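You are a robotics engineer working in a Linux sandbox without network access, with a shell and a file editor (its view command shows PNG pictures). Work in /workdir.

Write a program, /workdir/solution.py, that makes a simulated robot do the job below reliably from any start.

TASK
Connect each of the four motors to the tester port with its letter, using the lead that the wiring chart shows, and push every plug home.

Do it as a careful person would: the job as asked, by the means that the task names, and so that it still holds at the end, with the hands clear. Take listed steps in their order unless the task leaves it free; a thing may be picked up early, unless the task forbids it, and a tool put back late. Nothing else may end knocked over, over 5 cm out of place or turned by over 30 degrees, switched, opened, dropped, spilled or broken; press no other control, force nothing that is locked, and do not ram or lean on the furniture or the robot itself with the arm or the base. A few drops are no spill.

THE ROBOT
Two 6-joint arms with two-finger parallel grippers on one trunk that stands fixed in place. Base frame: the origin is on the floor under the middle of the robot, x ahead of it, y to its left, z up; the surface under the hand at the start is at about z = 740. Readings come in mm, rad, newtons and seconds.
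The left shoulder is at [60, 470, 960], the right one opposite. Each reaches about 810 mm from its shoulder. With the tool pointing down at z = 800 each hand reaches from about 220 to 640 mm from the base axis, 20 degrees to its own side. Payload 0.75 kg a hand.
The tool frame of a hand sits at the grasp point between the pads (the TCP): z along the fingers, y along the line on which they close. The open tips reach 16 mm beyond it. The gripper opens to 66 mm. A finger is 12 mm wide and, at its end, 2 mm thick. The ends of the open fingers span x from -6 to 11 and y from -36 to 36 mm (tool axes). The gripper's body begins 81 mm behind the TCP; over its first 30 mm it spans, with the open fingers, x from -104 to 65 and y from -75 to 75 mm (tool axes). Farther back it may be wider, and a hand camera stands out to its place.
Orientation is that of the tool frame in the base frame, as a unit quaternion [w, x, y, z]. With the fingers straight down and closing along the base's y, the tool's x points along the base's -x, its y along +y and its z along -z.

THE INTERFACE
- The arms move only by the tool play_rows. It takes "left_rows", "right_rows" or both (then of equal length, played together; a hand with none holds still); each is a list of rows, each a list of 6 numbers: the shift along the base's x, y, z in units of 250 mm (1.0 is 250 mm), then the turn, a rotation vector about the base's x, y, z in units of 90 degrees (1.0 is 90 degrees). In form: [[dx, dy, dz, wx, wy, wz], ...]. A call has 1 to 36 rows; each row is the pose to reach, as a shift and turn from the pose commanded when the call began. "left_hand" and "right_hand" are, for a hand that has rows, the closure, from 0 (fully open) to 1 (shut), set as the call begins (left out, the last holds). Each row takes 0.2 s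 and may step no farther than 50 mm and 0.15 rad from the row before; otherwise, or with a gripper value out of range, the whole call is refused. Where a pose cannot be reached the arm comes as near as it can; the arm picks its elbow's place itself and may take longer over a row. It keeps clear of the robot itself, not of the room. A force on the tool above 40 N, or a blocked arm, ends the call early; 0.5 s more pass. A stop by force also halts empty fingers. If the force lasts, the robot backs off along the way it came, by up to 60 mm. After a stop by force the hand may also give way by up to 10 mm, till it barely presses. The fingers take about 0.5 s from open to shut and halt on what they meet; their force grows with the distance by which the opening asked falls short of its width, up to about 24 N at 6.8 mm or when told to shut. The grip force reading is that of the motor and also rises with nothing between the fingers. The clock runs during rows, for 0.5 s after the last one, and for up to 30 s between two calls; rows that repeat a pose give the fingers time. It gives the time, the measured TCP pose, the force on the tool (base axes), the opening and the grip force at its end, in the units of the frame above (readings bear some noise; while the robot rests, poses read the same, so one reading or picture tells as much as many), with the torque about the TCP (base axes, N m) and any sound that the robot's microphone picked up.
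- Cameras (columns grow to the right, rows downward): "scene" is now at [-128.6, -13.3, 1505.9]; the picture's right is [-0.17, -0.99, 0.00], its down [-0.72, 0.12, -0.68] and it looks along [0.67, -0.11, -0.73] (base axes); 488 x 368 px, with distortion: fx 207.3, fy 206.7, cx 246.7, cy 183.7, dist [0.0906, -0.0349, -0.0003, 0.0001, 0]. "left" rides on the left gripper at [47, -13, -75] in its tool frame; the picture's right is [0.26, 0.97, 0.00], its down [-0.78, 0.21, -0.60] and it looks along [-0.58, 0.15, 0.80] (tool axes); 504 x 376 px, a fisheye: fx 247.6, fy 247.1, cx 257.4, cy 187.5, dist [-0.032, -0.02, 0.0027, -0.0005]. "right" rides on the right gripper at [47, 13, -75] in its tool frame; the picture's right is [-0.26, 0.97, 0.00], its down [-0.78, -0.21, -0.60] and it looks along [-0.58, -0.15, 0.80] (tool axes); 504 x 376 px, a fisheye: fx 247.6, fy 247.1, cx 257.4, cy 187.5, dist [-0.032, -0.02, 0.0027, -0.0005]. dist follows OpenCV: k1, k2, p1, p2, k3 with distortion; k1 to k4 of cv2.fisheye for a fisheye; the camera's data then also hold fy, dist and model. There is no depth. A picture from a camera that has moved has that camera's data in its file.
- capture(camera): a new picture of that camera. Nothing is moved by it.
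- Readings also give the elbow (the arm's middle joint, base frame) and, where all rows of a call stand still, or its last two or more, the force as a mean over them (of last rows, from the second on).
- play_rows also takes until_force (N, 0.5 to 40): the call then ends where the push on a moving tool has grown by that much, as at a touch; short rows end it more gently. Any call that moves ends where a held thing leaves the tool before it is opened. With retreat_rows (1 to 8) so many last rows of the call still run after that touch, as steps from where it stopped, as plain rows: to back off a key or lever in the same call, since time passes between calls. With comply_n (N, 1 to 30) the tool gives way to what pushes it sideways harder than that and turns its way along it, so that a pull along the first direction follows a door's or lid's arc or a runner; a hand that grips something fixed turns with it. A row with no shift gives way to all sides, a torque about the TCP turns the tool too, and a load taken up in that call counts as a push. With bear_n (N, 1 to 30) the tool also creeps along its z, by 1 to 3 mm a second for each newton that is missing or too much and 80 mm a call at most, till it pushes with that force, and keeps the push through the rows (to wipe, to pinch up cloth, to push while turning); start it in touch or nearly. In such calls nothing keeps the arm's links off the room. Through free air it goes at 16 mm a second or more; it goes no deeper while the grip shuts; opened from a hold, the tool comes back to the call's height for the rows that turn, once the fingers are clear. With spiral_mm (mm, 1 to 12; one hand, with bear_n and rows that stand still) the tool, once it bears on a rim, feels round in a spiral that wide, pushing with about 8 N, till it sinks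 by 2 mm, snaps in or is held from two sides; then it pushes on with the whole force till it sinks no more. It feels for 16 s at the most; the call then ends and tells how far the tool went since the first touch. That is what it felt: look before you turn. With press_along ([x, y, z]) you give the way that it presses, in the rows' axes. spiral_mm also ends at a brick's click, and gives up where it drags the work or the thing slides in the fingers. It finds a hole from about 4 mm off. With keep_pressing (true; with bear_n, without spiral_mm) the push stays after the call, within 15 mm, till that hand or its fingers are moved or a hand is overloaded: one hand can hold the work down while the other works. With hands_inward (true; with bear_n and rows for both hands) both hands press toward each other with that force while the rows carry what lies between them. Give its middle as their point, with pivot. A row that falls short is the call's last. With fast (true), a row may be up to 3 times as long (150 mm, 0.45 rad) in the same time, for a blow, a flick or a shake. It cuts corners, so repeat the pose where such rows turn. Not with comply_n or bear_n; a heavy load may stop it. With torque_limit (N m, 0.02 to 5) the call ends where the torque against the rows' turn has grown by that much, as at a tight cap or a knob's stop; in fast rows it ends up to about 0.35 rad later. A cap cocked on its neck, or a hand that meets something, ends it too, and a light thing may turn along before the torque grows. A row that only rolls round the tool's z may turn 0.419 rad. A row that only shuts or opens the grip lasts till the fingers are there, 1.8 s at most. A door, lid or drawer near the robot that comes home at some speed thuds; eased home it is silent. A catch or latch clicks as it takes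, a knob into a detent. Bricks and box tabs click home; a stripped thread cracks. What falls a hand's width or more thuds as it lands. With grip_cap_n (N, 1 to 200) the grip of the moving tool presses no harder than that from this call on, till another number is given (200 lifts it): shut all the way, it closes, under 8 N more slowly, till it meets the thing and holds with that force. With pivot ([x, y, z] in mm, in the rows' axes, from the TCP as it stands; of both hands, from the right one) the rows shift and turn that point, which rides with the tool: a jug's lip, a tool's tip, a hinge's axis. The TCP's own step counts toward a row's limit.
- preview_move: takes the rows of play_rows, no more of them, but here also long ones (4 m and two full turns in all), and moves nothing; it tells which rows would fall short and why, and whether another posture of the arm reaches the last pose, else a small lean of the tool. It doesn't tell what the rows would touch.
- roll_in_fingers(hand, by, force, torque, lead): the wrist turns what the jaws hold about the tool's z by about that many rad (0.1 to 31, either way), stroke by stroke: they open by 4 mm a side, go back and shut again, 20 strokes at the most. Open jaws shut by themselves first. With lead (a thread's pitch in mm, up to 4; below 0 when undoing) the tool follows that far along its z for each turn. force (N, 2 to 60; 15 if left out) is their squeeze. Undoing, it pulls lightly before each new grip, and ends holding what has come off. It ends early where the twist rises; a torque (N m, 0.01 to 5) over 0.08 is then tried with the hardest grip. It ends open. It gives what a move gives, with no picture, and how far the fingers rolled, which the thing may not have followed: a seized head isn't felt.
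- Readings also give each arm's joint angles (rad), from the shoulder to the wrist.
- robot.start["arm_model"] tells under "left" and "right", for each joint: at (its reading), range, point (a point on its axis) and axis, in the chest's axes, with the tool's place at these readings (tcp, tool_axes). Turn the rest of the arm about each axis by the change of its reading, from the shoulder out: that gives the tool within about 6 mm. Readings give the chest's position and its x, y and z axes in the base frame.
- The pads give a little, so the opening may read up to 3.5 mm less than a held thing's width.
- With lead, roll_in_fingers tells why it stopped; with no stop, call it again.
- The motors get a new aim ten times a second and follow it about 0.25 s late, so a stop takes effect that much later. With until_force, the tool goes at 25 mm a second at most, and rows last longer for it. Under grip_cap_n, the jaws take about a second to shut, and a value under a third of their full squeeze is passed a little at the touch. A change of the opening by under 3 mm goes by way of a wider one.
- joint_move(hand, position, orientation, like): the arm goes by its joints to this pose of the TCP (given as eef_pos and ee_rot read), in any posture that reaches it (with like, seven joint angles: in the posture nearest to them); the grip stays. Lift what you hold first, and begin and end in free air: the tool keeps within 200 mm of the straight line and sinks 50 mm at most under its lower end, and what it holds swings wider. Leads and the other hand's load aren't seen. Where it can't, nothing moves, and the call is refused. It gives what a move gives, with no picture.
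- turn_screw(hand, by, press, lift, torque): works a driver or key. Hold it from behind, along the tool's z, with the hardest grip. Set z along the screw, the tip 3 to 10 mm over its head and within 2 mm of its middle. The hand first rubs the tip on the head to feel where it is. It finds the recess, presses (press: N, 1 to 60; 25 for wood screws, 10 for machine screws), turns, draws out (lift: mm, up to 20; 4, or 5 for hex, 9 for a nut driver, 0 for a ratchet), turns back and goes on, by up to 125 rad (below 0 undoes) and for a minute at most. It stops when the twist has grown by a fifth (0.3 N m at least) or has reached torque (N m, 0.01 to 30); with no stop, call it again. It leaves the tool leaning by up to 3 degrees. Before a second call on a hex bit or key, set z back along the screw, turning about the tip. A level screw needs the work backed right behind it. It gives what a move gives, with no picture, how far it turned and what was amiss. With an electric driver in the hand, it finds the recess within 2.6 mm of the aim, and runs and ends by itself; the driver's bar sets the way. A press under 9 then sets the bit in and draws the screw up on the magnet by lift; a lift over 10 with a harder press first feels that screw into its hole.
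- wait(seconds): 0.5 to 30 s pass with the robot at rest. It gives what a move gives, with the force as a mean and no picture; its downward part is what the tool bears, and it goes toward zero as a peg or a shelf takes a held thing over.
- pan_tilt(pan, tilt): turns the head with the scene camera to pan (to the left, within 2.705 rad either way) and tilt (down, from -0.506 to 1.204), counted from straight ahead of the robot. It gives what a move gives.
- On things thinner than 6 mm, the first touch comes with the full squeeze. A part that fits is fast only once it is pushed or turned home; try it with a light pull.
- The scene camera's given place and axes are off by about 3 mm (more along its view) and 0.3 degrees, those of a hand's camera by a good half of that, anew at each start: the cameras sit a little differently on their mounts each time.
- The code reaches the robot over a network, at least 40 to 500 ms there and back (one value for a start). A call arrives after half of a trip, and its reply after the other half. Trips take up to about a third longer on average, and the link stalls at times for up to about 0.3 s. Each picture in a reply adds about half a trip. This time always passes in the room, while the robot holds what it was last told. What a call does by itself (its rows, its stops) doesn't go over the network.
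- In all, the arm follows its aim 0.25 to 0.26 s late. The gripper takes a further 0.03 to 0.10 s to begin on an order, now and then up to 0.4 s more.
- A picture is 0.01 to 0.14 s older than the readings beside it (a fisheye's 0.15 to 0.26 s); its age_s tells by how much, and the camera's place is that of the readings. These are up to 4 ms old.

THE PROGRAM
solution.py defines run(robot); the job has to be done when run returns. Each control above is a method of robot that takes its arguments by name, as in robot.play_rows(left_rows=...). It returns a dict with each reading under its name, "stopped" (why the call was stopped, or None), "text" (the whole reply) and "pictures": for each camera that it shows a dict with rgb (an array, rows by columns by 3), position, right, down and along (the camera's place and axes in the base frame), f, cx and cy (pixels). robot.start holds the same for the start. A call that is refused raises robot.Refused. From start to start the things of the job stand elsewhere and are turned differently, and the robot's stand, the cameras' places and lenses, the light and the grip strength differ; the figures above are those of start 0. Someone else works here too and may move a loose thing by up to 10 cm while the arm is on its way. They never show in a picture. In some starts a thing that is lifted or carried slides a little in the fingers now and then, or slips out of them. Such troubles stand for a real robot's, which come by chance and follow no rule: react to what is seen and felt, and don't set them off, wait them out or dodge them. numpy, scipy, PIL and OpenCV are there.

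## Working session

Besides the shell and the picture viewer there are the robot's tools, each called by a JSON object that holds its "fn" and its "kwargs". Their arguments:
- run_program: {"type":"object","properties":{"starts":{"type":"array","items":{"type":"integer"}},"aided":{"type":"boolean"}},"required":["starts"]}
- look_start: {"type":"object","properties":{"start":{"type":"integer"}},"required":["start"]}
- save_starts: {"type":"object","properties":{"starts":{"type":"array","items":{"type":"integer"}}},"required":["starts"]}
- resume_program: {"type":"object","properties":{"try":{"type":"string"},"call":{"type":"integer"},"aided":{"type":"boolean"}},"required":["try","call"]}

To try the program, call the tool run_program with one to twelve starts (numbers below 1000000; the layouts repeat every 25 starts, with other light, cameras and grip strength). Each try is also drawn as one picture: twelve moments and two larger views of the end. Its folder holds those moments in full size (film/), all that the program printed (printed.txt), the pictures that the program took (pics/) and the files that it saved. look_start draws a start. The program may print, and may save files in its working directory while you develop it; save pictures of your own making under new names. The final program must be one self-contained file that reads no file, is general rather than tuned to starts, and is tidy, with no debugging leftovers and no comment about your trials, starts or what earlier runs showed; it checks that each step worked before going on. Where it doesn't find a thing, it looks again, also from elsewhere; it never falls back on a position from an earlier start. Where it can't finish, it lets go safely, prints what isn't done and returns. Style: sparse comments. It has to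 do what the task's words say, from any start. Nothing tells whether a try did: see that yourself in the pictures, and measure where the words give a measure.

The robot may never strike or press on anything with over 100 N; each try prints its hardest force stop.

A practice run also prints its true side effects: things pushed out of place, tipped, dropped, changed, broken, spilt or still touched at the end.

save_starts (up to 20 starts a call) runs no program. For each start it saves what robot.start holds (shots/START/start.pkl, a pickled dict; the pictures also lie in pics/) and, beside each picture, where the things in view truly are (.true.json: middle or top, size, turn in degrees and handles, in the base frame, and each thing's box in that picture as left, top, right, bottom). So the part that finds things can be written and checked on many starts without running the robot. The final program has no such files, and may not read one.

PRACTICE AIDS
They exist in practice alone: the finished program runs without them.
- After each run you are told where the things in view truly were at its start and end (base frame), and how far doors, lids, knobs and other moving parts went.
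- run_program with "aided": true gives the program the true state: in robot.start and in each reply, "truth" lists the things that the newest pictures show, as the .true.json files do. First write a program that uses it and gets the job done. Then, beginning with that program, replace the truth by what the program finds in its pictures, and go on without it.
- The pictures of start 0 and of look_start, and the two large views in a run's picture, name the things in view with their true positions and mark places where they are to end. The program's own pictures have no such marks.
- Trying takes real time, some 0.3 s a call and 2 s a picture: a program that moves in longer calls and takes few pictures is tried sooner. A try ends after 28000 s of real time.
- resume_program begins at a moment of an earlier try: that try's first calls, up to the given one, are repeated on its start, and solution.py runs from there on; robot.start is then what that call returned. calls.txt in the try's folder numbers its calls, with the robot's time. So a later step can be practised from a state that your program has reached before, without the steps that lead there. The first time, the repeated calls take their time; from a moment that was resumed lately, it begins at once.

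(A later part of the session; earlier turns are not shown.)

View /tmp/ends.png

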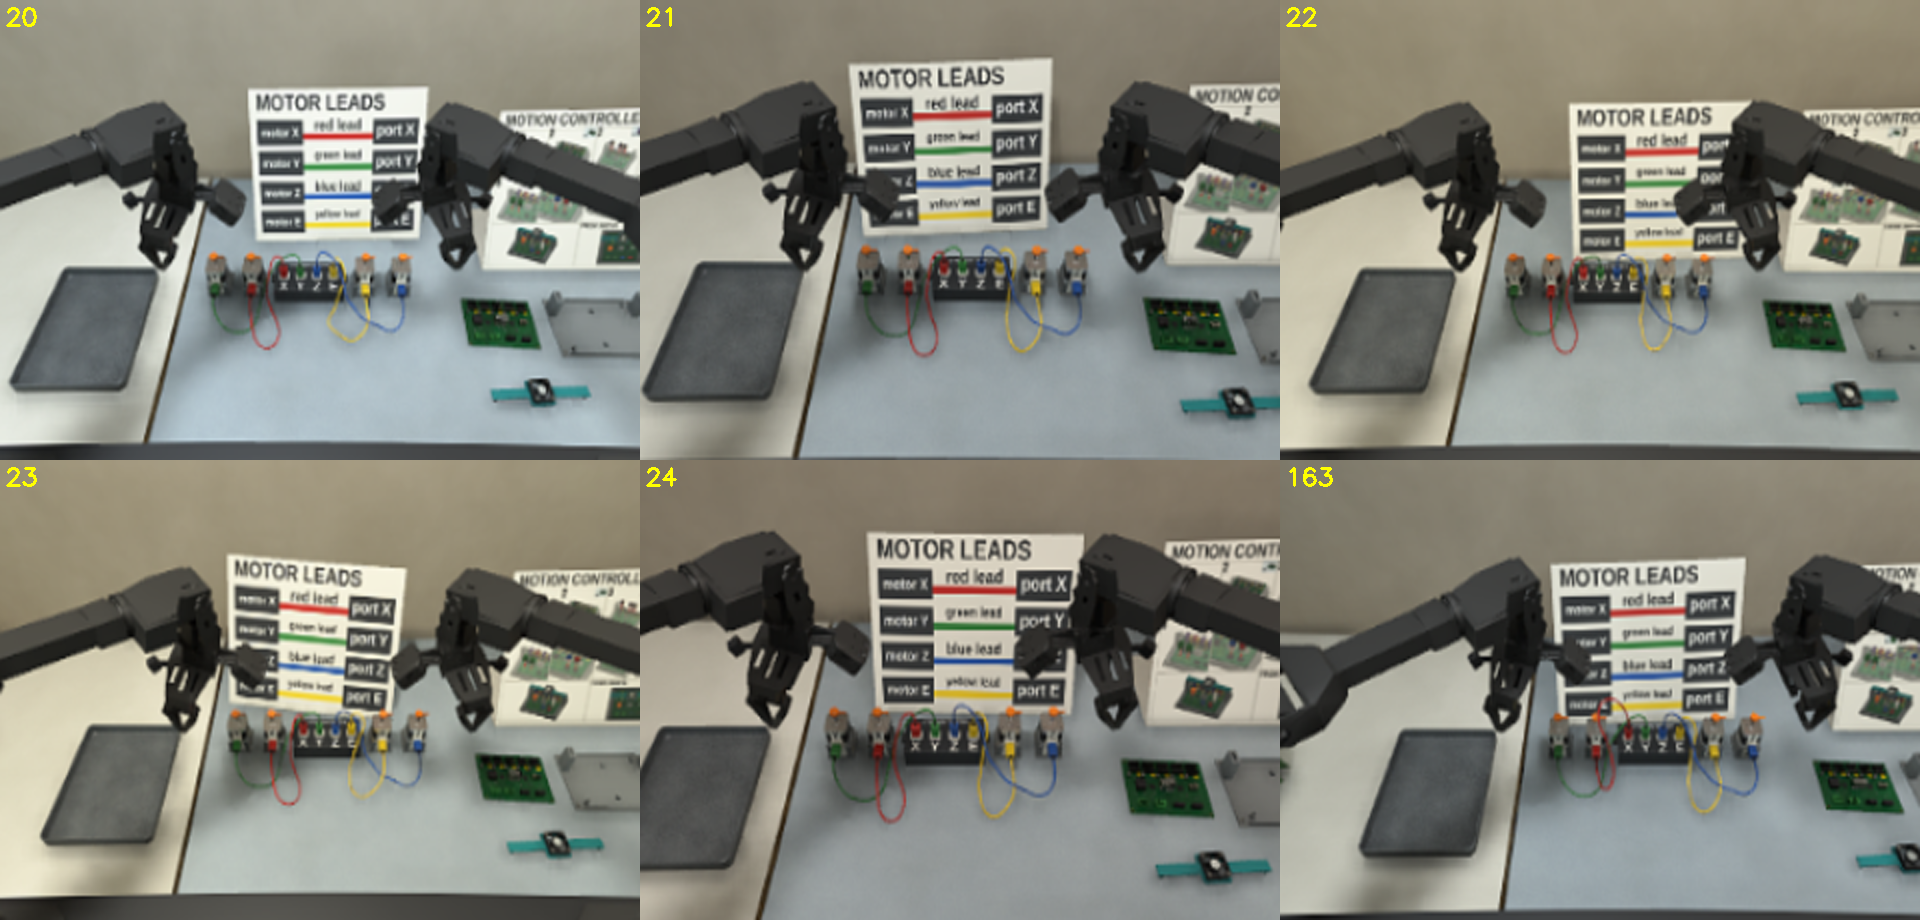

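```bash
cd /workdir && python3 - <<'E'
import cv2,glob,numpy as np
rows=[]
for s in (20,21,22,23,24):
    L=sorted(glob.glob(f'/workdir/runs/063_start{s}/pics/*_left.png'),key=lambda f:int(f.split('/')[-1].split('_')[0]))
    R=sorted(glob.glob(f'/workdir/runs/063_start{s}/pics/*_right.png'),key=lambda f:int(f.split('/')[-1].split('_')[0]))
    L=[f for f in L if int(f.split('/')[-1].split('_')[0])>0]; R=[f for f in R if int(f.split('/')[-1].split('_')[0])>0]
    col=[]
    for f in (L[1],R[1]):
        im=np.ascontiguousarray(cv2.imread(f)[::-1,::-1][90:330,70:440]); cv2.putText(im,f'{s} '+f.split('/')[-1],(5,15),0,.5,(0,255,255),1); col.append(im)
    rows.append(np.vstack(col))
cv2.imwrite('/tmp/letters.png',np.hstack(rows))
E
```

```text
(no output)
```

View /tmp/letters.png

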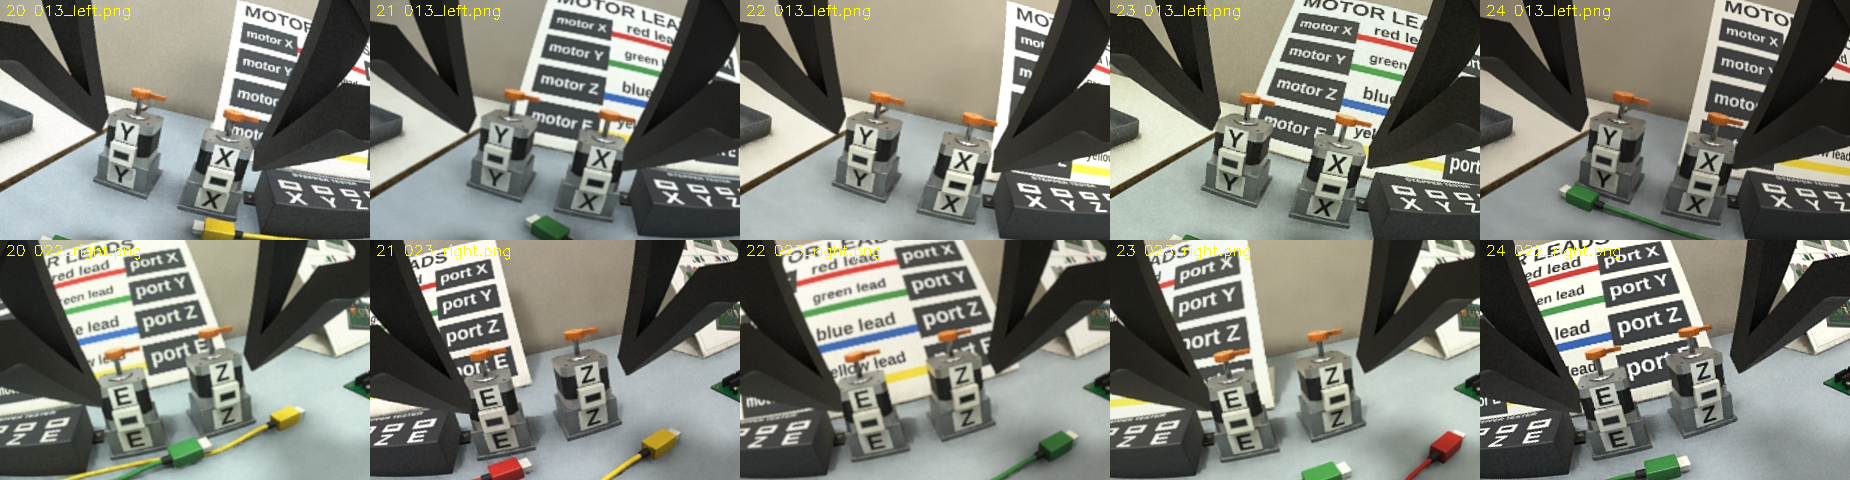

